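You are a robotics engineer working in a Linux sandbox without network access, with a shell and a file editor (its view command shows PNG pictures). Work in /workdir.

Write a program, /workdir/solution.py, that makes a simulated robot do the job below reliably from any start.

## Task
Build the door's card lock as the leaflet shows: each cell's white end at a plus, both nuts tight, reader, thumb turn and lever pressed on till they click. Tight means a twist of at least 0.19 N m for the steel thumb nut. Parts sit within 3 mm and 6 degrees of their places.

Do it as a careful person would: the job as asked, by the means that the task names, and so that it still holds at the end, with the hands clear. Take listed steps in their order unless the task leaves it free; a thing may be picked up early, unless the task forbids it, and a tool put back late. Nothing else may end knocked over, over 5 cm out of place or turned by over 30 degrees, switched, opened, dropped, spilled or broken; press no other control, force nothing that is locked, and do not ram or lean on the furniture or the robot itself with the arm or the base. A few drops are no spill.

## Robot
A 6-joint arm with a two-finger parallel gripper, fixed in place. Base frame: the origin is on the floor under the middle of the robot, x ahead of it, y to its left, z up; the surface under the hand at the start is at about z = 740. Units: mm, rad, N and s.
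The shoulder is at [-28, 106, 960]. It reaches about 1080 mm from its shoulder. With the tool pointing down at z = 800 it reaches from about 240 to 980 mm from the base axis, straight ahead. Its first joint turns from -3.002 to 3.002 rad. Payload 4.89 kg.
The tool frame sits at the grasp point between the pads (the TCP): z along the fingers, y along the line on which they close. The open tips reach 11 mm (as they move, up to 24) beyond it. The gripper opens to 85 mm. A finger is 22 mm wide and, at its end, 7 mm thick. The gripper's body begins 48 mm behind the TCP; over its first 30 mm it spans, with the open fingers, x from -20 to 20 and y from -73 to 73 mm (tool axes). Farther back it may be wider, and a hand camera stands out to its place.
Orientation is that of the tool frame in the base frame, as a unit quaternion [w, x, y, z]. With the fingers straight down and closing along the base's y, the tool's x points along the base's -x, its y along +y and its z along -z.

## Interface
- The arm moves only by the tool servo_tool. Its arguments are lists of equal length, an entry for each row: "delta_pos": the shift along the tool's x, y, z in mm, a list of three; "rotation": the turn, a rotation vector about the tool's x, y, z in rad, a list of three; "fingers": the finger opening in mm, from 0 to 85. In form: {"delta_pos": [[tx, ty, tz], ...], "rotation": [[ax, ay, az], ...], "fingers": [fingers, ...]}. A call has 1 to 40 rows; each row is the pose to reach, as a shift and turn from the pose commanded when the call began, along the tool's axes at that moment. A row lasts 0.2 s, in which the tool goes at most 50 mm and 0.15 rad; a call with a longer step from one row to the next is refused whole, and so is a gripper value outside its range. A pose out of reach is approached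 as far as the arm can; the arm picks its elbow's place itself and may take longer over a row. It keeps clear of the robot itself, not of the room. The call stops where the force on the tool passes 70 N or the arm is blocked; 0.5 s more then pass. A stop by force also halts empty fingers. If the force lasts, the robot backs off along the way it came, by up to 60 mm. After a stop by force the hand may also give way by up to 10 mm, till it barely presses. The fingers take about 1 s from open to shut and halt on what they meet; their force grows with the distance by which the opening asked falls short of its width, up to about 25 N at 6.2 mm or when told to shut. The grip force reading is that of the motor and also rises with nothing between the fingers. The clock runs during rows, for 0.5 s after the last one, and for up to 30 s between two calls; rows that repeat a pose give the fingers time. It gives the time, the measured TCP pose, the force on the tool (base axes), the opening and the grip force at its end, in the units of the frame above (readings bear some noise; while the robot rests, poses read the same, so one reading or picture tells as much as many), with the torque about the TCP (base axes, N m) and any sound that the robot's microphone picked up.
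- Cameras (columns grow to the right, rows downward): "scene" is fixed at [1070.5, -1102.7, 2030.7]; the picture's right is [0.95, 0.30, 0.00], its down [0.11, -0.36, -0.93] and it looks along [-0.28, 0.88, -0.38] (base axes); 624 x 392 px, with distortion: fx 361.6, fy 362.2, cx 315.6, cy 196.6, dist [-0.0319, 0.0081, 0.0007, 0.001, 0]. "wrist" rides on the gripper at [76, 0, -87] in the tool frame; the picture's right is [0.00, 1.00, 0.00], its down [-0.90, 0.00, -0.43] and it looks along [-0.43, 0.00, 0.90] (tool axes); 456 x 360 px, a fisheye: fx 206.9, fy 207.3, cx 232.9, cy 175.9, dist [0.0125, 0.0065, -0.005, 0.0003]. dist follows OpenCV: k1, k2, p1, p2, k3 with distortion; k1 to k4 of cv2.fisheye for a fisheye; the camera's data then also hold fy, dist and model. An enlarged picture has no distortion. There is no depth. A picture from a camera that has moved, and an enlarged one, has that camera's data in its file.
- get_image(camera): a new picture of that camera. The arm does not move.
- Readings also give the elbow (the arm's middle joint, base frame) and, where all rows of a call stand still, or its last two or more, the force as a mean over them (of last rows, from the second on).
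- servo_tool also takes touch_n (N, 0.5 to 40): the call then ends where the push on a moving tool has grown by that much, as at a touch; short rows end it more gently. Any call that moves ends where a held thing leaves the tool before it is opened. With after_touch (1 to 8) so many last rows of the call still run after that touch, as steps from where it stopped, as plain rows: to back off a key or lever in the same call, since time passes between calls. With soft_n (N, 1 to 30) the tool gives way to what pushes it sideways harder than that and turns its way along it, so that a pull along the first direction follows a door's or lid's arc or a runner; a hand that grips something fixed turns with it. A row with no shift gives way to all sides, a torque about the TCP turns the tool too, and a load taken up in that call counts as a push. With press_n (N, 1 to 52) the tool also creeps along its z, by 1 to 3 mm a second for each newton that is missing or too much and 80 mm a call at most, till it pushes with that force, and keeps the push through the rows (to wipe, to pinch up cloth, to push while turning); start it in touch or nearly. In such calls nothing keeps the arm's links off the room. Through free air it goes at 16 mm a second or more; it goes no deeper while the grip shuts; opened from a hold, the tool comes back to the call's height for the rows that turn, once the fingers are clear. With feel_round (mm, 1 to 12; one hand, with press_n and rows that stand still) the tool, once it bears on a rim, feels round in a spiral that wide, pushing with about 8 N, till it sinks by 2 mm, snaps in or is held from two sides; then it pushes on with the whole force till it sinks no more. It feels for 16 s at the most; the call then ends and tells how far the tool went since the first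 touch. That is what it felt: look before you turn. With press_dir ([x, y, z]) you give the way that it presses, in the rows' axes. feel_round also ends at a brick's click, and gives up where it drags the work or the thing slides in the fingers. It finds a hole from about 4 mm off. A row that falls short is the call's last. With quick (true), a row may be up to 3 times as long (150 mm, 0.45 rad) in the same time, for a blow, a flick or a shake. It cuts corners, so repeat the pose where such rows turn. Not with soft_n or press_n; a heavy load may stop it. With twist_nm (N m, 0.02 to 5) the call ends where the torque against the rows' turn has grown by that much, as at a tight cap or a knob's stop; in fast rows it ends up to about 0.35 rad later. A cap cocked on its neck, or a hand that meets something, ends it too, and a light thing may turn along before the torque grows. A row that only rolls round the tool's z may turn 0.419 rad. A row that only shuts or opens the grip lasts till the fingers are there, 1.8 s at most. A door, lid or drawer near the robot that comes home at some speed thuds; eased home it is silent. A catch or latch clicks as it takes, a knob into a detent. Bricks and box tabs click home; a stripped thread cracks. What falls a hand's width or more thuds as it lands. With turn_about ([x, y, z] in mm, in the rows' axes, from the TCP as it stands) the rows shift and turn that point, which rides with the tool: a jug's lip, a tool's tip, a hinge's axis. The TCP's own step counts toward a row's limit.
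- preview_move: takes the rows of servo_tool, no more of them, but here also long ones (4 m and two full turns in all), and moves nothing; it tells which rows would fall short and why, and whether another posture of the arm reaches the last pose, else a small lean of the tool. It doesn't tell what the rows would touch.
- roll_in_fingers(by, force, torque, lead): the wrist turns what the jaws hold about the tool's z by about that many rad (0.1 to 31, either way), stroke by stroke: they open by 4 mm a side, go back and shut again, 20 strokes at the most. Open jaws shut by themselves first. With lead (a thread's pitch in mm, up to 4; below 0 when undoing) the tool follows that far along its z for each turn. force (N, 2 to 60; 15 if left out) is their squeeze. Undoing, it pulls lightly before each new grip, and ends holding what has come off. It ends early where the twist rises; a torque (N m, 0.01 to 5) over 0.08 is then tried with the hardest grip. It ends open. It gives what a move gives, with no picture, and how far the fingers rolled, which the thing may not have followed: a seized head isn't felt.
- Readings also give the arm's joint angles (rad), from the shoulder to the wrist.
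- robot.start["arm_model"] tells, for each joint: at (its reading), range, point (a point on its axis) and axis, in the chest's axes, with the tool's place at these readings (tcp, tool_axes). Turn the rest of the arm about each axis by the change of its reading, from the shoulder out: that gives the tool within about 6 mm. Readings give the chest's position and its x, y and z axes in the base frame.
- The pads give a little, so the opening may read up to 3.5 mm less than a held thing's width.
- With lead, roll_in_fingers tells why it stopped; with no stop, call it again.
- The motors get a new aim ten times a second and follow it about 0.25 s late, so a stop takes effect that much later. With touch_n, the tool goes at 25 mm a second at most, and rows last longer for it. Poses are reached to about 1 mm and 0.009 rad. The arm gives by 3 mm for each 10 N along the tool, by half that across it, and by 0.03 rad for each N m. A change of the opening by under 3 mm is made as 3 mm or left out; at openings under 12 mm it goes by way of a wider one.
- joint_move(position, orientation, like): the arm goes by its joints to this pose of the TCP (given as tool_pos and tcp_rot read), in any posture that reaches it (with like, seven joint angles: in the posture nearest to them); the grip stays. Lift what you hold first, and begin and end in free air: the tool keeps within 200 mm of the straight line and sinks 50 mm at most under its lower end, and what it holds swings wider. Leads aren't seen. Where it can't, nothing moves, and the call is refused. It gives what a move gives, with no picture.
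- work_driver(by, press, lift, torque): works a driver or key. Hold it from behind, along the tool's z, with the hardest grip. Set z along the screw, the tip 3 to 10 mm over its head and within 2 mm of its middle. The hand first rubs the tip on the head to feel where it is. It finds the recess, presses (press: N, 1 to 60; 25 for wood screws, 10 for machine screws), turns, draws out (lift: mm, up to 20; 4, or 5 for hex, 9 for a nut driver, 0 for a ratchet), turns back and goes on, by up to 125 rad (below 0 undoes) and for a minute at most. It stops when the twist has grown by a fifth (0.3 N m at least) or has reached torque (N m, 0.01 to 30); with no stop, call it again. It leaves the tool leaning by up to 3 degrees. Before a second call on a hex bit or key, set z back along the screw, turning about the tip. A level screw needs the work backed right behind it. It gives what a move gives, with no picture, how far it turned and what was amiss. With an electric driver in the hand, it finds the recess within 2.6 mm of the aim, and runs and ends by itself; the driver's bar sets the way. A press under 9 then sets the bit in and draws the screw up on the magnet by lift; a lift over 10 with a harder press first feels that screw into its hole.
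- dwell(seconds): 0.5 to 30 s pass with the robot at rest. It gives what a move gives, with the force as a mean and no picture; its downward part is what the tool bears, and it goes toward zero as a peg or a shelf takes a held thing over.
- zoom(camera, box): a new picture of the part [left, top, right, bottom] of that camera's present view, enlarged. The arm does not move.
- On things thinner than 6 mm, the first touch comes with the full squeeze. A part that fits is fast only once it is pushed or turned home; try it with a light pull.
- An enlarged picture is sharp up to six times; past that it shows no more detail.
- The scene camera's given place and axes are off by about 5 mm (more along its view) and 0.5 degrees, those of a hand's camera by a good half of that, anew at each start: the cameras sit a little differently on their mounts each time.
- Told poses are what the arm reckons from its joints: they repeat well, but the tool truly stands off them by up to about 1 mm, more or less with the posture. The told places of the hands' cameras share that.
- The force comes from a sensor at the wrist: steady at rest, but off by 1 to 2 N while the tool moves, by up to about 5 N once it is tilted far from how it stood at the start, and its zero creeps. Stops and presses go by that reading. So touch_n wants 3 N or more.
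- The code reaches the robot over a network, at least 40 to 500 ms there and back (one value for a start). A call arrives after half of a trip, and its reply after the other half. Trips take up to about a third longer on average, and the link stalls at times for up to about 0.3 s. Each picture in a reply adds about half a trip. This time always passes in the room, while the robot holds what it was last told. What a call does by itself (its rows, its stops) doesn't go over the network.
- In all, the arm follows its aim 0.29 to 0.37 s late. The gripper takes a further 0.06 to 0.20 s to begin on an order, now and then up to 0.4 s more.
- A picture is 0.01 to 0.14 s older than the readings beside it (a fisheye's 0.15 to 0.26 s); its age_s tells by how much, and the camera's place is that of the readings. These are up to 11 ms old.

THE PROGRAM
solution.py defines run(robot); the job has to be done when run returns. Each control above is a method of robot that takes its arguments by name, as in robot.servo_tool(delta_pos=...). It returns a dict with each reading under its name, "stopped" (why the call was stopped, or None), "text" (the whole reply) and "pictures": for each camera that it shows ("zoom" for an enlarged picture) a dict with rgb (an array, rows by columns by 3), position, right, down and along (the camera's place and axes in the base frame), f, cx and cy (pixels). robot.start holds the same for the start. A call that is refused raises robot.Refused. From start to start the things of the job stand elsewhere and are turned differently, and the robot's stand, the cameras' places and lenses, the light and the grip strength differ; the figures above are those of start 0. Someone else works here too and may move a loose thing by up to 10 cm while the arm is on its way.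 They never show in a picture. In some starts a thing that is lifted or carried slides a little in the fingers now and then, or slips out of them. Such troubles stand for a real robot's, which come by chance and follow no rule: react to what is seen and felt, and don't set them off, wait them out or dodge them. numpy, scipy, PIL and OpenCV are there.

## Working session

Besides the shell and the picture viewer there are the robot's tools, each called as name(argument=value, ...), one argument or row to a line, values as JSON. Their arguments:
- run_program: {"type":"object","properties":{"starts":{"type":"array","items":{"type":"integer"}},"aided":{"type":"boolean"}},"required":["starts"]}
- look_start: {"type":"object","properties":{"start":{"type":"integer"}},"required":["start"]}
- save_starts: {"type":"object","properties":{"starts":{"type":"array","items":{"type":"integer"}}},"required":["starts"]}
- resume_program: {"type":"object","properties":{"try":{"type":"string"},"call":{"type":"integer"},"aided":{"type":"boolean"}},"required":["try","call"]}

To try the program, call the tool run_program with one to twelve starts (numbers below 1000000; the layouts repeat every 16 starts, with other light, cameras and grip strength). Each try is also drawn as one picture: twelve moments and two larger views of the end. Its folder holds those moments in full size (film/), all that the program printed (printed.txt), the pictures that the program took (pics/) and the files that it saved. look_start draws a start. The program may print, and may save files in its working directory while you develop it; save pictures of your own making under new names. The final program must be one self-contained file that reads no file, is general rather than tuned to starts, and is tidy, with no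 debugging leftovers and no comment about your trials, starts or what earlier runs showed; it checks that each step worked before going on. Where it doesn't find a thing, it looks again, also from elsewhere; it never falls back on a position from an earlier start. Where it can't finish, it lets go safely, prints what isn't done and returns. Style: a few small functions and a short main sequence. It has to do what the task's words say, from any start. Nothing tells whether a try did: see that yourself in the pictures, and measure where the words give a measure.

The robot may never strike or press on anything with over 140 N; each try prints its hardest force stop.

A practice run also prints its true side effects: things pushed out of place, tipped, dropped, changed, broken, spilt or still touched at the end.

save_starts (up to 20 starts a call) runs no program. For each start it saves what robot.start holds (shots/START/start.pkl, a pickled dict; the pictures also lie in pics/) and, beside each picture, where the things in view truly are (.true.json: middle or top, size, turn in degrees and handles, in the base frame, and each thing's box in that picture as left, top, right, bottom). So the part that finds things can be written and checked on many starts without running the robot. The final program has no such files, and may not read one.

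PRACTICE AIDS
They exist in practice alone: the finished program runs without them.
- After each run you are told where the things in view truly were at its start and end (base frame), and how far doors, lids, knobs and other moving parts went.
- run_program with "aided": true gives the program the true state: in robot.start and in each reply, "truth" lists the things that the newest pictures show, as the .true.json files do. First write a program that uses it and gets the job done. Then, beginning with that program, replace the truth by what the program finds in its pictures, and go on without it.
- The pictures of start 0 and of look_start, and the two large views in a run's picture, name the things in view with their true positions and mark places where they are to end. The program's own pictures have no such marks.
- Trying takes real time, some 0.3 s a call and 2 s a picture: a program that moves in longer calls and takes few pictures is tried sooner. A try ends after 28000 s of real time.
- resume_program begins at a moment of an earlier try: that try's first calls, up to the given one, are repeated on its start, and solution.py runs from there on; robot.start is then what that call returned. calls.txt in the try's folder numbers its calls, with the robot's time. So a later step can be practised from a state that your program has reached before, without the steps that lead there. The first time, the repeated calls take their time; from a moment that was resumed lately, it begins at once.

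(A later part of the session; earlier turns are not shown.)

View /workdir/pics/m.png

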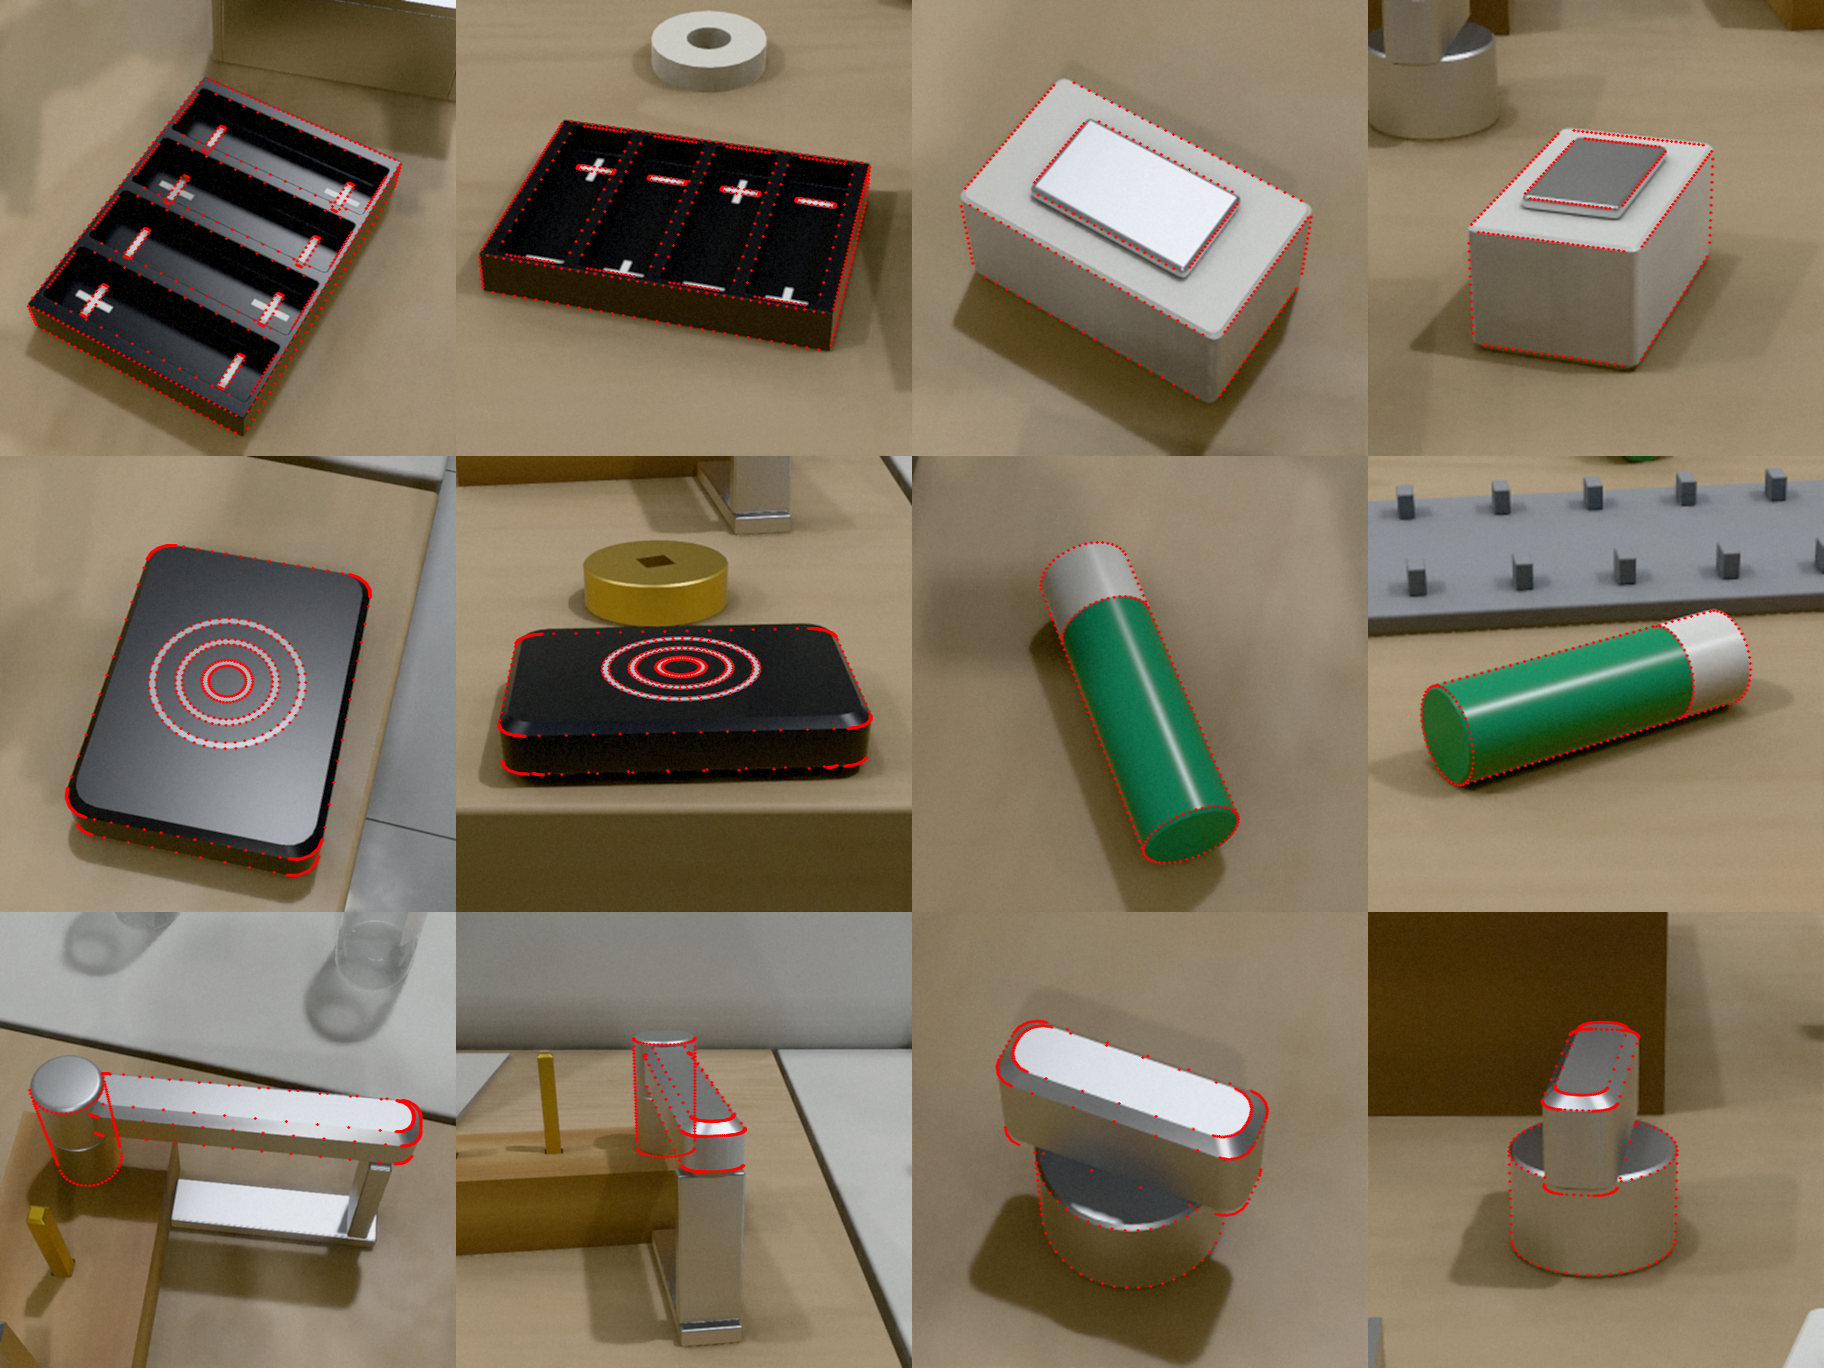

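```bash
cd /workdir && ls && ls dev && cat dev/mk.sh && cat dev/p1.py
```

```text
dev
pics
runs
shots
solution.py
start0
tab.py
ba7.pkl
base.py
io2.py
lock.py
mk.sh
mont.py
p1.py
p2.py
p3.py
t1.py
t2.py
t3.py
t4.py
t5.py
vis0.py
#!/bin/bash
cd /workdir; cat dev/p[0-9].py > dev/lock.py; cat dev/lock.py $1 > solution.py
"""Builds the door's card lock as the leaflet shows.

Every part is a small 3D model that is found and fitted in the hand camera's pictures.
Poses are 4 x 4 matrices in the base frame; lengths are in mm, angles in rad.
"""
from dataclasses import dataclass, field
from itertools import product

import cv2
import numpy as np
from numpy.linalg import inv, norm
from scipy.spatial.transform import Rotation

PI = np.pi
UP = np.array([0.0, 0.0, 1.0])
TABLE = 740.0


class Trouble(Exception):
    """A step did not work out."""


# ---------------------------------------------------------------- poses

def pose(x=0.0, y=0.0, z=0.0, turn=(0, 0, 0)):
    T = np.eye(4)
    T[:3, :3] = Rotation.from_rotvec(turn).as_matrix()
    T[:3, 3] = x, y, z
    return T


def spin(yaw):
    return pose(turn=(0, 0, yaw))


def apply(T, points):
    return np.asarray(points, float) @ T[:3, :3].T + T[:3, 3]


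def turn_of(T):
    return Rotation.from_matrix(T[:3, :3]).as_rotvec()


def unit(v):
    return v / (norm(v, axis=-1, keepdims=True) + 1e-12)


def wrap(angle):
    return (angle + PI) % (2 * PI) - PI


DOWN = pose(turn=(0, PI, 0))


def tool_pose(point, yaw, lean=(0, 0, 0)):
    """The tool pointing down, its camera looking along yaw, then leant by a rotation vector."""
    return pose(*point, turn=lean) @ spin(yaw) @ DOWN


def yaw_and_lean(tool):
    axis = np.cross(-UP, tool[:3, 2])
    lean = unit(axis) * np.arctan2(norm(axis), -tool[2, 2])
    return turn_of(pose(turn=-lean) @ tool @ DOWN)[2], lean


# ---------------------------------------------------------------- shapes

@dataclass
class Shape:
    """Edge samples (point, tangent, the two faces' normals, is it only an outline) and convex solids."""
    edges: np.ndarray = field(default_factory=lambda: np.zeros((0, 13)))
    solids: list = field(default_factory=list)

    def __add__(self, other):
        return Shape(np.vstack([self.edges, other.edges]), self.solids + other.solids)

    def moved(self, T):
        edges = self.edges.copy()
        edges[:, :12] = (edges[:, :12].reshape(-1, 3) @ T[:3, :3].T).reshape(-1, 12)
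        edges[:, :3] += T[:3, 3]
        return Shape(edges, [planes @ inv(T) for planes in self.solids])

    def bulk(self):
        return Shape(solids=self.solids)

    def hides(self, points, eye):
        """Which points a solid hides from the eye."""
        hidden = np.zeros(len(points), bool)
        for planes in self.solids:
            gap = points @ planes[:, :3].T + planes[:, 3] + 0.15
            rate = (eye - points) @ planes[:, :3].T + 1e-9
            enter = np.where(rate < 0, -gap / rate, 0).max(1)
            hidden |= np.maximum(enter, 0) < np.minimum(np.where(rate > 0, -gap / rate, 1).min(1), 1)
        return hidden

    def seen_from(self, eye):
        ray = eye - self.edges[:, :3]
        a, b = (ray * self.edges[:, 6:9]).sum(1) > 0, (ray * self.edges[:, 9:12]).sum(1) > 0
        edges = self.edges[np.where(self.edges[:, 12] > 0, a ^ b, a | b)]
        return edges[~self.hides(edges[:, :3], eye)]

    def distance(self, points):
        """About how near the points come to the solids; below 0 inside."""
        return min([(points @ p[:, :3].T + p[:, 3]).max(1).min() for p in self.solids], default=1e3)


def outline(a, b, r=0, at=(0, 0), facets=12):
    """The corners, anticlockwise, of an a x b rectangle rounded by r."""
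    r = min(r, a / 2, b / 2)
    arcs = []
    for k, sign in enumerate([(1, 1), (-1, 1), (-1, -1), (1, -1)]):
        t = (k + np.linspace(0, 1, facets + 1)) * PI / 2
        arcs.append(np.multiply(sign, [a / 2 - r, b / 2 - r]) + r * np.c_[np.cos(t), np.sin(t)])
    corners = np.vstack(arcs)
    return corners[norm(corners - np.roll(corners, 1, 0), axis=1) > 1e-6] + at


def edge_samples(starts, ends, faces1, faces2, step, outline_only=False):
    rows = []
    for a, b, n1, n2 in zip(*np.broadcast_arrays(starts, ends, faces1, faces2)):
        count = max(1, round(norm(b - a) / step))
        points = a + ((np.arange(count) + 0.5) / count)[:, None] * (b - a)
        rows.append(np.c_[points, np.tile(np.r_[unit(b - a), n1, n2, outline_only], (count, 1))])
    return np.vstack(rows)


def body(a, b, r, z0, z1, chamfer=0, at=(0, 0), facets=12, step=1.0):
    """An upright prism on a rounded rectangle, with an optional chamfer round its top."""
    levels = [(z0, 0), (z1 - chamfer, 0)] + [(z1, chamfer)] * (chamfer > 0)
    rings = [np.insert(outline(a - 2 * inset, b - 2 * inset, r, at, facets), 2, z, 1) for z, inset in levels]
    walls = [unit(np.cross(np.roll(low, -1, 0) - low, high - low)) for low, high in zip(rings, rings[1:])]
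    faces = [-UP] + walls + [UP]
    edges = [edge_samples(ring, np.roll(ring, -1, 0), below, above, step)
             for ring, below, above in zip(rings, faces, faces[1:])]
    edges.append(edge_samples(rings[0], rings[1], np.roll(walls[0], 1, 0), walls[0], step, r > 0))
    planes = [np.c_[wall, -(wall * ring).sum(1)] for wall, ring in zip(walls, rings)]
    return Shape(np.vstack(edges), [np.vstack(planes + [[0, 0, 1, -z1], [0, 0, -1, z0]])])


def rod(d, z0, z1, chamfer=0, at=(0, 0), facets=12):
    return body(d, d, d / 2, z0, z1, chamfer, at, facets)


def mark(a, b, r, z, at=(0, 0), step=0.7):
    """The rim of a hole or of a printed mark on a level face."""
    ring = np.insert(outline(a, b, r, at, 8), 2, z, 1)
    return Shape(edge_samples(ring, np.roll(ring, -1, 0), UP, UP, step))


def ring(d, z, at=(0, 0)):
    return mark(d, d, d / 2, z, at)


def joined(shapes):
    return sum(shapes, Shape())


@dataclass
class Kind:
    """A kind of thing; its frame is under the middle of its foot."""
    name: str
    shape: Shape
    level: float      # height of the face by which it is searched
    patches: list     # (colour, outline) on that face
    symmetry: int     # ways round that are the same; 0 for a round thing


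SLOTS = (-27, -9, 9, 27)
PLUS_SIDE = (1, -1, 1, -1)
STUDS, PINS = (-146, 146), ((-40, -19), (-16, 19))
HOLDER_AT, BOARD_AT, MOTOR_AT, LEVER_AT, TURN_AT = -92, -28, 12, 56, 106
LYING = pose(z=7.1, turn=(0, PI / 2, 0))

DOOR = Kind("door", joined(
    [body(316, 59, 0, -10, 0, step=2), body(350, 110, 0, -50, -10, step=4),
     mark(77.2, 55.6, 0, 0, (HOLDER_AT, 0), 2), mark(25.2, 41.2, 0, 0, (MOTOR_AT, 0), 1.5),
     mark(8.6, 8.6, 0, 0, (LEVER_AT, 0)), mark(6.6, 6.6, 0, 0, (TURN_AT, 0))]
    + [rod(8, 0, 3.2, 0, at, 4) + rod(4, 3.2, 11.2, 0.8, at, 3) for at in PINS]
    + [rod(10, 0, 16, 0, (u, 0), 4) + rod(6, 16, 32, 1, (u, 0), 4) for u in STUDS]),
    0, [("grey", outline(316, 59))], 1)
LONG = Kind("long spindle", body(8, 8, 0, 0, 75, 1.2), 75, [("grey", outline(7, 7))], 4)
SHORT = Kind("short spindle", body(6, 6, 0, 0, 62, 1), 62, [("yellow", outline(6, 6))], 4)
MOTOR = Kind("clutch motor", body(24, 40, 1, 0, 18, facets=2) + body(14, 24, 0.6, 18, 20, facets=1),
             18, [("grey", outline(24, 40))], 2)
CASSETTE = Kind("spring cassette", rod(42, 0, 12, 0.5) + mark(9, 9, 0, 12, step=0.4),
                12, [("yellow", outline(42, 42, 21))], 4)
HOLDER = Kind("cell holder", joined(
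    [Shape(body(76, 54.4, 0, 0, 10).edges)]
    + [body(2.8, 54.4, 0, 0, 10, at=(u, 0)).bulk() for u in (-36.6, -18, 0, 18, 36.6)]
    + [body(76, 1.4, 0, 0, 10, at=(0, v)).bulk() for v in (-26.5, 26.5)]
    + [mark(9, 1.9, 0, 3.3, (u, 18 * side)) for u in SLOTS for side in (1, -1)]
    + [mark(1.9, 9, 0, 3.3, (u, 18 * side)) for u, side in zip(SLOTS, PLUS_SIDE)]),
    10, [("grey", outline(76, 54.4))], 2)
BOARD = Kind("circuit board", joined(
    [body(40, 52, 0, 0, 1.6), body(16, 19.8, 0, 1.6, 11.6)]
    + [ring(5.2, 1.6, (12 * s, 19 * s)) + body(10, 7, 0, 1.6, 3.1, at=(11 * s, -18.5 * s)) for s in (1, -1)]),
    1.6, [("green", outline(40, 52))], 2)
CELL = Kind("cell", (rod(14.2, -25, 12.6) + rod(14.2, 12.6, 23.4) + rod(5, 23.4, 25, facets=3)).moved(LYING),
            7.1, [("green", outline(37.6, 14.2, at=(-6.2, 0))), ("grey", outline(10.8, 14.2, at=(18, 0)))], 1)
COVER = Kind("lock cover", joined(
    [body(324.2, 66, 0, 0, 29, step=2), mark(67.7, 45.7, 3, 29, (HOLDER_AT, 0), 1.5),
     ring(13.5, 29, (LEVER_AT, 0)), ring(10.6, 29, (TURN_AT, 0))] + [ring(6.8, 29, (u, 0)) for u in STUDS]),
    29, [("grey", outline(324, 66))], 1)
NUT = Kind("thumb nut", rod(27, 4, 14, facets=3) + rod(16, 0, 4).bulk() + ring(6.5, 14),
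           14, [("grey", outline(27, 27, 13.5))], 12)
BUSH = Kind("nylon bush", rod(32, 0, 8) + ring(12.4, 8), 8, [("grey", outline(32, 32, 16))], 0)
READER = Kind("card reader", joined(
    [body(78, 56, 6, 3, 14, 2, facets=4), body(67, 45, 3, 0, 3, facets=2).bulk()]
    + [ring(d + w, 14.3) for d in (10, 22, 34) for w in (-1.5, 1.5)]),
    14, [("grey", outline(78, 56, 6))], 2)
TURN = Kind("thumb turn", rod(24, 0, 14.3) + body(10, 32, 3, 14.3, 27.8, 1.5, facets=3),
            27, [("grey", outline(10, 32, 3))], 2)
LEVER = Kind("lever", rod(24, 0, 43, 1) + body(18, 117, 6, 28.3, 41.7, 3, at=(0, -55.5), facets=3),
             42, [("grey", outline(17, 125, 6, (0, -51)))], 1)
REST = Kind("cell rest", body(130, 56, 0, 0, 3, step=2), 3, [("grey", outline(130, 56))], 2)


# ---------------------------------------------------------------- pictures

class View:
    """One picture of the hand camera; `camera` is its pose, `cover` what hides things in it."""

    def __init__(self, picture, mount_error=np.eye(4), cover=Shape()):
        self.told = pose(*picture["position"], turn=Rotation.from_matrix(
            np.c_[picture["right"], picture["down"], picture["along"]]).as_rotvec())
        self.camera, self.cover = self.told @ mount_error, cover
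        self.lens = picture
        self.rgb = np.asarray(picture["rgb"], np.float32)
        self.tones = cv2.GaussianBlur(12 * np.sqrt(self.rgb + 8), (0, 0), 0.8)
        self.grain = 0.2 + np.median(norm(self.tones[2:] - self.tones[:-2], axis=2)) / 2

    def pixels(self, local):
        return lens_pixels(self.lens, local)

    def shows(self, local, margin=4):
        uv = self.pixels(local)
        return (local[:, 2] > 10) & (uv > margin).all(1) & (uv < np.subtract(self.rgb.shape[1::-1], margin + 1)).all(1)

    def nearest_edges(self, local, tangents, reach):
        """For points in the camera's frame: the nearest edge's pixel, the normal and how clear the edge is."""
        uv = self.pixels(local)
        along = unit(self.pixels(local + 0.1 * tangents) - uv)
        across = along[:, ::-1] * [1, -1]
        steps = np.arange(-np.ceil(reach) - 2, np.ceil(reach) + 3)
        slopes = []
        for shift in (-2, 0, 2):
            spots = ((uv + shift * along)[:, None] + steps[:, None] * across[:, None]).astype(np.float32)
            profile = cv2.remap(self.tones, spots, None, cv2.INTER_LINEAR, borderMode=cv2.BORDER_REPLICATE)
            slopes.append((profile[:, 2:] - profile[:, :-2]) / 2)
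        slope = np.maximum(norm(np.mean(slopes, 0), axis=2) - 0.5 * norm(slopes[0] - slopes[2], axis=2) / 2, 0)
        before, here, after, steps = slope[:, :-2], slope[:, 1:-1], slope[:, 2:], steps[2:-2]
        merit = np.sqrt(here) * ((here >= before) & (here >= after)) * np.exp(-(steps / reach) ** 2)
        best = np.arange(len(uv)), merit.argmax(1)
        a, b, c = before[best], here[best], after[best]
        offset = steps[best[1]] + np.clip(0.5 * (a - c) / np.minimum(a - 2 * b + c, -1e-6), -0.5, 0.5)
        clear = np.clip((b / self.grain - 1.2) / 2, 0, 1) * (merit[best] > 0)
        return uv + offset[:, None] * across, across, clear


def lens_pixels(lens, local):
    flat = local[:, :2] / np.maximum(local[:, 2:], 1e-3)
    if lens.get("model") == "fisheye":
        radius = norm(local[:, :2], axis=1, keepdims=True)
        angle = np.arctan2(radius, local[:, 2:])
        flat = unit(local[:, :2]) * angle * np.polyval([*lens["dist"][::-1], 1], angle ** 2)
    return flat * [lens["f"], lens.get("fy", lens["f"])] + [lens["cx"] - 0.5, lens["cy"] - 0.5]


def fit(shape, guess, views, slack, reach=1.5, mount_slack=(0,) * 6):
    """Moves a shape until its edges lie on those in the pictures.

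    slack: how far off the guess may be along and about its own axes; reach: how far to look at first.
    With mount_slack the camera's mount is fitted too. Gives the pose, the share of the visible edges
    that were found, and the mount's correction.
    """
    scale = np.r_[slack, mount_slack]
    x = np.zeros(12)

    def poses(x):
        d = x * scale
        return guess @ pose(*d[:3], d[3:6]), pose(*d[6:9], d[9:])

    def misses(x):
        T, mount = poses(x)
        return np.concatenate([((view.pixels(apply(inv(view.camera @ mount) @ T, points)) - found) * across).sum(1)
                               for view, points, found, across, _, _ in matches])

    for span in [reach * 0.7 ** k for k in range(12) if reach * 0.7 ** k > 0.4] + [0, 0]:
        T, mount = poses(x)
        matches = []
        for view in views:
            to_camera = inv(view.camera @ mount) @ T
            edges = shape.seen_from(inv(to_camera)[:3, 3])
            edges = edges[view.shows(apply(to_camera, edges[:, :3]))]
            edges = edges[~view.cover.hides(apply(T, edges[:, :3]), view.camera[:3, 3])]
            if len(edges):
                local = apply(to_camera, edges[:, :3])
                pixels = np.clip(span * view.lens["f"] / local[:, 2].mean(), 2, 40)
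                found = view.nearest_edges(local, edges[:, 3:6] @ to_camera[:3, :3].T, pixels)
                matches.append((view, edges[:, :3], *found, np.full(len(edges), pixels)))
        if sum(len(match[1]) for match in matches) < 15:
            return guess, 0.0, np.eye(4)
        clear, pixels = (np.concatenate([match[k] for match in matches]) for k in (4, 5))
        miss = misses(x)
        slopes = np.array([(misses(x + 1e-3 * e) - miss) / 1e-3 if s else 0 * miss
                           for e, s in zip(np.eye(12), scale)]).T
        step = np.zeros(12)
        for _ in range(6):
            weight = clear / (1 + (3 * (miss + slopes @ step) / pixels) ** 2) ** 1.5 / (pixels / 2) ** 2 / 2
            step = -np.linalg.solve(slopes.T @ (slopes * weight[:, None]) + np.eye(12), slopes.T @ (weight * miss) + x)
        x = x + step
    support = np.mean(clear * (np.abs(miss + slopes @ step) < 1.2))
    return poses(x)[0], support, poses(x)[1]
```

```bash
cd /workdir && cat dev/p2.py dev/p3.py dev/t5.py dev/io2.py dev/mont.py
```

```text
# ---------------------------------------------------------------- searching

def colour_maps(rgb, wood):
    """How grey, green and yellow each pixel is, beside the colour of the table's wood."""
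    r, g, b = np.moveaxis(np.log(rgb + 12), 2, 0)
    warm, leafy = r - b - wood[0], g - r - wood[1]
    green = np.clip((leafy - 0.3) / 0.15, 0, 1) * np.clip((g - b - 0.08) / 0.08, 0, 1)
    return {"green": green, "grey": np.clip((-warm - 0.1) / 0.12, 0, 1) * (1 - green),
            "yellow": np.clip((g - b - wood[0] - wood[1] - 0.15) / 0.2, 0, 1)}


def wood_colour(views):
    logs = np.log(np.vstack([view.rgb[::4, ::4].reshape(-1, 3) for view in views]) + 12)
    tints = np.c_[logs[:, 0] - logs[:, 2], logs[:, 1] - logs[:, 0]]
    return np.median(tints[(tints[:, 0] > 0.2) & (logs[:, 1] > 4)], axis=0)


def plan_view(views, frame, size, grid, colours, wood):
    """Edge directions and colours on the plane of a frame, as the pictures show them together."""
    nx, ny = (np.array(size) / grid / 2).astype(int)
    points = np.stack([*np.meshgrid(np.arange(-nx, nx + 1), np.arange(-ny, ny + 1)), np.zeros((2 * ny + 1, 2 * nx + 1))], 2)
    points = apply(frame, grid * points.reshape(-1, 3))
    total, weights = 0, 1e-3
    for view in views:
        local = apply(inv(view.camera), points)
        shown = view.shows(local).reshape(2 * ny + 1, -1)
        if not shown.any():
            continue
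        coarser = grid * view.lens["f"] / np.median(local[shown.ravel(), 2])
        spots = np.clip(view.pixels(local), -9, 9999).reshape(*shown.shape, 2).astype(np.float32)
        rgb = cv2.remap(cv2.GaussianBlur(view.rgb, (0, 0), max(0.5, 0.4 * coarser)), spots, None,
                        cv2.INTER_LINEAR, borderMode=cv2.BORDER_REPLICATE)
        dy, dx = np.gradient(np.log(rgb + 20), axis=(0, 1))
        strength = (dx * dx + dy * dy).sum(2) + 0.004
        maps = colour_maps(rgb, wood)
        layers = [(dx * dx - dy * dy).sum(2) / strength, 2 * (dx * dy).sum(2) / strength] + [maps[c] for c in colours]
        weight = cv2.distanceTransform(shown.astype(np.uint8), cv2.DIST_L1, 3).clip(0, 40 / grid)[..., None]
        total, weights = total + weight * np.dstack(layers), weights + weight
    return np.float32(total / weights + np.zeros((2 * ny + 1, 2 * nx + 1, 2 + len(colours))))


def template(kind, edges, yaw, grid, half):
    """What plan_view shows of a thing that is turned by yaw."""
    layers = np.zeros((2 * half + 1, 2 * half + 1, 2 + len(kind.patches)), np.float32)
    turn = spin(yaw)[:2, :2].T
    x, y = np.round(edges[:, :2] @ turn / grid + half).astype(int).T
    angle = 2 * (np.arctan2(edges[:, 4], edges[:, 3]) + yaw)
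    np.add.at(layers[..., :2], (y, x), -0.5 * np.c_[np.cos(angle), np.sin(angle)] / len(edges))
    for k, (_, corners) in enumerate(kind.patches):
        inside = cv2.fillPoly(np.zeros(layers.shape[:2], np.uint8), [np.int32((corners @ turn / grid + half) * 16)], 1, shift=4)
        around = cv2.dilate(inside, np.ones((7, 7), np.uint8)) - inside
        layers[..., 2 + k] = 0.5 * (inside / inside.sum() - around / around.sum()) / len(kind.patches)
    return layers


def candidates(kind, views, frame, size, wood, count):
    """The likeliest poses of a thing that stands on the frame's plane, within size round its origin."""
    edges = kind.shape.seen_from(1e5 * UP)
    edges = edges[(np.abs(edges[:, 2] - kind.level) < 3.5) & (np.abs(edges[:, 5]) < 0.5)]
    radius = norm(edges[:, :2], axis=1).max()
    grid = np.clip(radius / 18, 0.7, 4)
    half = int(radius / grid) + 5
    plan = plan_view(views, frame @ pose(z=kind.level), np.add(size, 2 * half * grid), grid,
                     [colour for colour, _ in kind.patches], wood)
    span = 2 * PI / kind.symmetry if kind.symmetry else 1e-3
    yaws = np.linspace(0, span, int(span * radius / grid / 1.5) + 1, endpoint=False)
    best, best_yaw = -1, 0
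    for yaw in yaws:
        score = cv2.matchTemplate(plan, template(kind, edges, yaw, grid, half), cv2.TM_CCORR)
        best, best_yaw = np.maximum(best, score), np.where(score > best, yaw, best_yaw)
    found = []
    for _ in range(count):
        row, column = np.unravel_index(best.argmax(), best.shape)
        x, y = (np.array([column, row]) - np.array(best.shape[::-1]) // 2) * grid
        found.append((float(best[row, column]), frame @ pose(x, y) @ spin(best_yaw[row, column])))
        cv2.circle(best, (int(column), int(row)), int(min(12, radius) / grid), -1, -1)
    return found


# ---------------------------------------------------------------- the arm

def tip_reach(opening):
    """How far the fingertips stand beyond the TCP."""
    return np.interp(opening, [0, 14, 24, 32, 42, 56, 66, 75, 85], [24.3, 24.6, 24.3, 23.6, 22.4, 19.9, 17.7, 14.9, 11.1])


def hand_boxes(opening):
    """The fingers and the gripper's body as boxes (x size, y size, y middle, z from, z to) in the tool frame."""
    tip = tip_reach(opening)
    layers = [(22, 7.5, 0, 5), (22, 15, 5, 36), (30, 34, 36, 60)]
    return [(wide, thick, side * (opening + thick) / 2, tip - top, tip - low)
            for wide, thick, low, top in layers for side in (1, -1)] + [(42, 146, 0, -78, -48)]


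def hand_shape(opening):
    return joined(body(a + 1, b + 1, 0, z0, z1 + 0.5, at=(0, y), step=99).bulk() for a, b, y, z0, z1 in hand_boxes(opening))


class Arm:
    """Moves the tool to poses in the base frame and takes pictures."""
    AXIS, SHOULDER, SIDEWAYS, WRIST, TOOL, STRETCH, ROLL = np.array([60.0, 0, 0]), 960, 134, 100, 242, 806, 2.9

    def __init__(self, robot):
        self.robot, self.state, self.opening = robot, robot.start, 85.0
        self.lens = robot.start["pictures"]["wrist"]
        self.mount = inv(self.tool) @ View(self.lens).told
        self.mount_error = np.eye(4)

    @property
    def tool(self):
        return pose(*self.state["tool_pos"], Rotation.from_quat(np.roll(self.state["tcp_rot"], -1)).as_rotvec())

    def posture(self, tool):
        """The first joint's angle, the wrist's roll and the distance from the shoulder to the wrist."""
        wrist = tool[:3, 3] - self.TOOL * tool[:3, 2] - self.AXIS - self.SHOULDER * UP
        swing = np.arctan2(wrist[1], wrist[0]) - np.arcsin(self.SIDEWAYS / max(norm(wrist[:2]), self.SIDEWAYS))
        sideways = np.array([-np.sin(swing), np.cos(swing), 0])
        outward = unit(np.cross(tool[:3, 2], sideways))
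        roll = np.arctan2(outward @ tool[:3, 1], -outward @ tool[:3, 0])
        return swing, roll, norm(wrist - self.SIDEWAYS * sideways - self.WRIST * outward)

    def reaches(self, tool):
        _, roll, stretch = self.posture(tool)
        return abs(roll) < self.ROLL and 200 < stretch < self.STRETCH

    def servo(self, poses, **options):
        steps = [inv(self.tool) @ T for T in poses]
        self.state = self.robot.servo_tool(delta_pos=[T[:3, 3].tolist() for T in steps],
                                           rotation=[turn_of(T).tolist() for T in steps],
                                           fingers=[self.opening] * len(steps), **options)
        return self.state["stopped"]

    def line(self, start, goal, speed):
        """Poses from start to goal, easing in and out; the wrist rolls the way that keeps it off its stops."""
        (yaw0, lean0), (yaw1, lean1) = yaw_and_lean(start), yaw_and_lean(goal)
        (swing0, roll0, _), (swing1, roll1, _) = self.posture(start), self.posture(goal)
        rough = wrap(swing1 - swing0) - (roll1 - roll0)
        turn = rough + wrap(yaw1 - yaw0 - rough)
        shift = goal[:3, 3] - start[:3, 3]
        count = int(1.3 * max(norm(shift) / speed, (abs(turn) + norm(lean1 - lean0)) / 0.14)) + 1
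        times = np.arange(1, count + 1) / count
        return [tool_pose(start[:3, 3] + t * shift, yaw0 + t * turn, lean0 + t * (lean1 - lean0))
                for t in times - 0.25 * np.sin(2 * PI * times) / (2 * PI)]

    def move(self, *goals, speed=48):
        rows, start = [], self.tool
        for goal in goals:
            rows, start = rows + self.line(start, goal, speed), goal
        while rows:
            count = 20 if len(rows) > 38 or norm(turn_of(inv(self.tool) @ rows[min(20, len(rows) - 1)])) > 1.2 else 38
            part, rows = rows[:count], rows[count:]
            if self.servo(part + part[-1:] * (1 if rows else 2)):
                raise Trouble(self.state["stopped"])

    def look(self, point=None, size=0):
        """A picture of `size` mm round a point, or of all that the hand camera sees."""
        cover = hand_shape(self.state["grip_width"]).moved(self.tool)
        if point is None:
            return View(self.robot.get_image(camera="wrist")["pictures"]["wrist"], self.mount_error, cover)
        local = apply(inv(self.tool @ self.mount @ self.mount_error), [point])
        half = np.clip(self.lens["f"] * np.arctan(size / 2 / norm(local)), 20, 110)
        middle = np.clip(lens_pixels(self.lens, local)[0], half, np.subtract(self.lens["rgb"].shape[1::-1], half))
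        reply = self.robot.zoom(camera="wrist", box=[*(middle - half).tolist(), *(middle + half).tolist()])
        return View(reply["pictures"]["zoom"], self.mount_error, cover)

    def viewpoint(self, point, distance, yaw=None):
        """The handiest pose from which the camera looks down on a point."""
        outward = unit((point - self.AXIS) * [1, 1, 0])
        wish = yaw_and_lean(self.tool)[0] if yaw is None else yaw
        for lean, turn in sorted(product(np.arange(0, 1.01, 0.1), np.arange(-PI, PI, PI / 8)),
                                 key=lambda c: 8 * c[0] + abs(c[1])):
            tool = tool_pose(point, wish + turn, lean * np.cross(outward, UP))
            tool = tool @ pose(*-self.mount[:3, 3] - distance * UP)
            if self.reaches(tool):
                return tool
        raise Trouble("there is no place to look from")
import sys,time; sys.path.insert(0,'/workdir/dev')
from lock import *; from io2 import *
import pickle
np.set_printoptions(precision=2,suppress=True,linewidth=200)
class R: pass
ims=[]
for s in range(16):
    r=R(); r.start=pickle.load(open(f'shots/{s}/start.pkl','rb')); a=Arm(r)
    v=View(a.lens); wood=wood_colour([v]); t=time.time()
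    c=candidates(DOOR,[v],pose(*a.tool[:2,3],790),(1500,1500),wood,3)
    print(s,np.array(a.posture(a.tool)),r.start['joint angles'][0],r.start['joint angles'][-1],wood,[(round(k,2),T[:2,3].round().tolist(),round(np.degrees(turn_of(T)[2]))) for k,T in c],round(time.time()-t,1))
    m=colour_maps(v.rgb,wood); ims.append(np.hstack([v.rgb,255*np.dstack([m['yellow'],m['green'],m['grey']])]).astype(np.uint8))
save('m.png',cv2.resize(tile(ims[8:],2),None,fx=.9,fy=.9,interpolation=cv2.INTER_AREA))
import json,glob,cv2,numpy as np
def load(f):
    f=f.rsplit('.',1)[0] if f.endswith(('.png','.json')) else f
    c=json.load(open(f+'.json'))
    for k in ('position','right','down','along','dist'):
        if k in c: c[k]=np.array(c[k],float)
    c['rgb']=cv2.imread(f+'.png')[:,:,::-1].copy(); c['file']=f
    return c
def loadall(run,kind='zoom'):
    return [load(f) for f in sorted(glob.glob(f'/workdir/runs/{run}/pics/*_{kind}.png'),key=lambda s:int(s.split('/')[-1].split('_')[0]))]
def tile(ims,cols):
    H=max(i.shape[0] for i in ims);W=max(i.shape[1] for i in ims)
    rows=(len(ims)+cols-1)//cols
    M=np.zeros((rows*H,cols*W,3),np.uint8)
    for k,i in enumerate(ims):
        if i.ndim==2: i=np.dstack([i]*3)
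        M[k//cols*H:k//cols*H+i.shape[0],k%cols*W:k%cols*W+i.shape[1]]=i
    return M
def save(f,rgb): cv2.imwrite('/workdir/pics/'+f,np.ascontiguousarray(rgb[:,:,::-1]) if rgb.ndim==3 else rgb)
import sys,cv2,numpy as np
# mont.py out scale cols rot files...
out,sc,cols,rot=sys.argv[1],float(sys.argv[2]),int(sys.argv[3]),int(sys.argv[4])
ims=[]
for f in sys.argv[5:]:
    im=cv2.imread(f)
    if rot: im=im[::-1,::-1]
    im=cv2.resize(im,None,fx=sc,fy=sc,interpolation=cv2.INTER_CUBIC if sc>1 else cv2.INTER_AREA)
    cv2.putText(im,f.split('/')[-1][:-4],(3,14),0,0.5,(0,255,255),1)
    ims.append(im)
H=max(i.shape[0] for i in ims);W=max(i.shape[1] for i in ims)
rows=(len(ims)+cols-1)//cols
M=np.zeros((rows*H,cols*W,3),np.uint8)
for k,i in enumerate(ims): M[k//cols*H:k//cols*H+i.shape[0],k%cols*W:k%cols*W+i.shape[1]]=i
cv2.imwrite(out,M)
```

```bash
cd /workdir && sed -i 's/body(18, 117, 6, 28.3/body(18, 117, 5.8, 28.3/' dev/p1.py && dev/mk.sh /dev/null && python dev/t5.py
```

```text
0 [  0.69   0.69 524.56] 0.693 0.695 [ 0.5  -0.14] [(0.62, [432.0, 434.0], -43), (0.53, [444.0, 422.0], 136), (0.52, [420.0, 442.0], -43)] 14.7
1 [ -0.9   -0.9  414.98] -0.897 -0.899 [ 0.39 -0.1 ] [(0.45, [603.0, -101.0], 87), (0.45, [607.0, -85.0], -94), (0.38, [967.0, 299.0], 36)] 14.9
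2 [  1.03   1.03 567.76] 1.03 1.03 [ 0.42 -0.16] [(0.61, [672.0, 476.0], -45), (0.55, [660.0, 480.0], -45), (0.54, [652.0, 492.0], -45)] 14.9
3 [  1.17   1.17 519.02] 1.173 1.173 [ 0.43 -0.13] [(0.58, [513.0, 337.0], -43), (0.52, [501.0, 345.0], -43), (0.47, [521.0, 325.0], -43)] 14.9
4 [ -0.16  -0.16 563.34] -0.162 -0.161 [ 0.39 -0.12] [(0.7, [667.0, 543.0], -45), (0.6, [683.0, 527.0], -45), (0.59, [519.0, 395.0], 136)] 16.0
5 [  1.26   1.27 503.94] 1.264 1.269 [ 0.48 -0.17] [(0.61, [462.0, 410.0], -45), (0.58, [474.0, 402.0], 134), (0.52, [454.0, 422.0], 134)] 16.8
6 [ -1.84  -1.83 571.33] -1.836 -1.834 [ 0.52 -0.21] [(0.69, [369.0, -568.0], -134), (0.61, [353.0, -584.0], 45), (0.59, [357.0, -572.0], -134)] 19.4
7 [ -0.01  -0.02 516.86] -0.014 -0.014 [ 0.39 -0.14] [(0.72, [714.0, -93.0], -89), (0.56, [714.0, -117.0], 92), (0.55, [710.0, -81.0], -89)] 17.3
8 [  1.16   1.16 537.5 ] 1.161 1.161 [ 0.5  -0.18] [(0.64, [595.0, 473.0], -45), (0.59, [579.0, 489.0], -45), (0.57, [375.0, 357.0], 136)] 17.7
9 [  1.13   1.13 594.19] 1.133 1.133 [ 0.37 -0.1 ] [(0.5, [671.0, 479.0], -45), (0.46, [651.0, 499.0], -45), (0.44, [663.0, 491.0], -45)] 18.9
10 [  0.57   0.57 526.9 ] 0.574 0.574 [ 0.48 -0.17] [(0.64, [606.0, 544.0], -45), (0.59, [370.0, 424.0], -49), (0.57, [362.0, 436.0], -49)] 20.6
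11 [  1.07   1.07 536.9 ] 1.066 1.066 [ 0.37 -0.12] [(0.72, [674.0, 477.0], -45), (0.61, [510.0, 337.0], 136), (0.61, [662.0, 485.0], -45)] 18.9
12 [  0.66   0.66 568.51] 0.658 0.658 [ 0.46 -0.14] [(0.75, [639.0, 502.0], -45), (0.6, [627.0, 514.0], -45), (0.59, [655.0, 486.0], 134)] 17.6
13 [ -0.43  -0.43 520.91] -0.435 -0.435 [ 0.52 -0.18] [(0.68, [770.0, -42.0], -89), (0.65, [546.0, -46.0], -83), (0.61, [770.0, -66.0], 92)] 17.8
14 [  0.33   0.33 493.14] 0.326 0.326 [ 0.38 -0.12] [(0.6, [520.0, 371.0], 134), (0.55, [532.0, 359.0], 134), (0.51, [704.0, 515.0], -45)] 18.7
15 [  0.47   0.47 551.21] 0.466 0.466 [ 0.44 -0.14] [(0.78, [603.0, 404.0], -45), (0.62, [591.0, 416.0], -45), (0.62, [615.0, 392.0], 134)] 17.1
```

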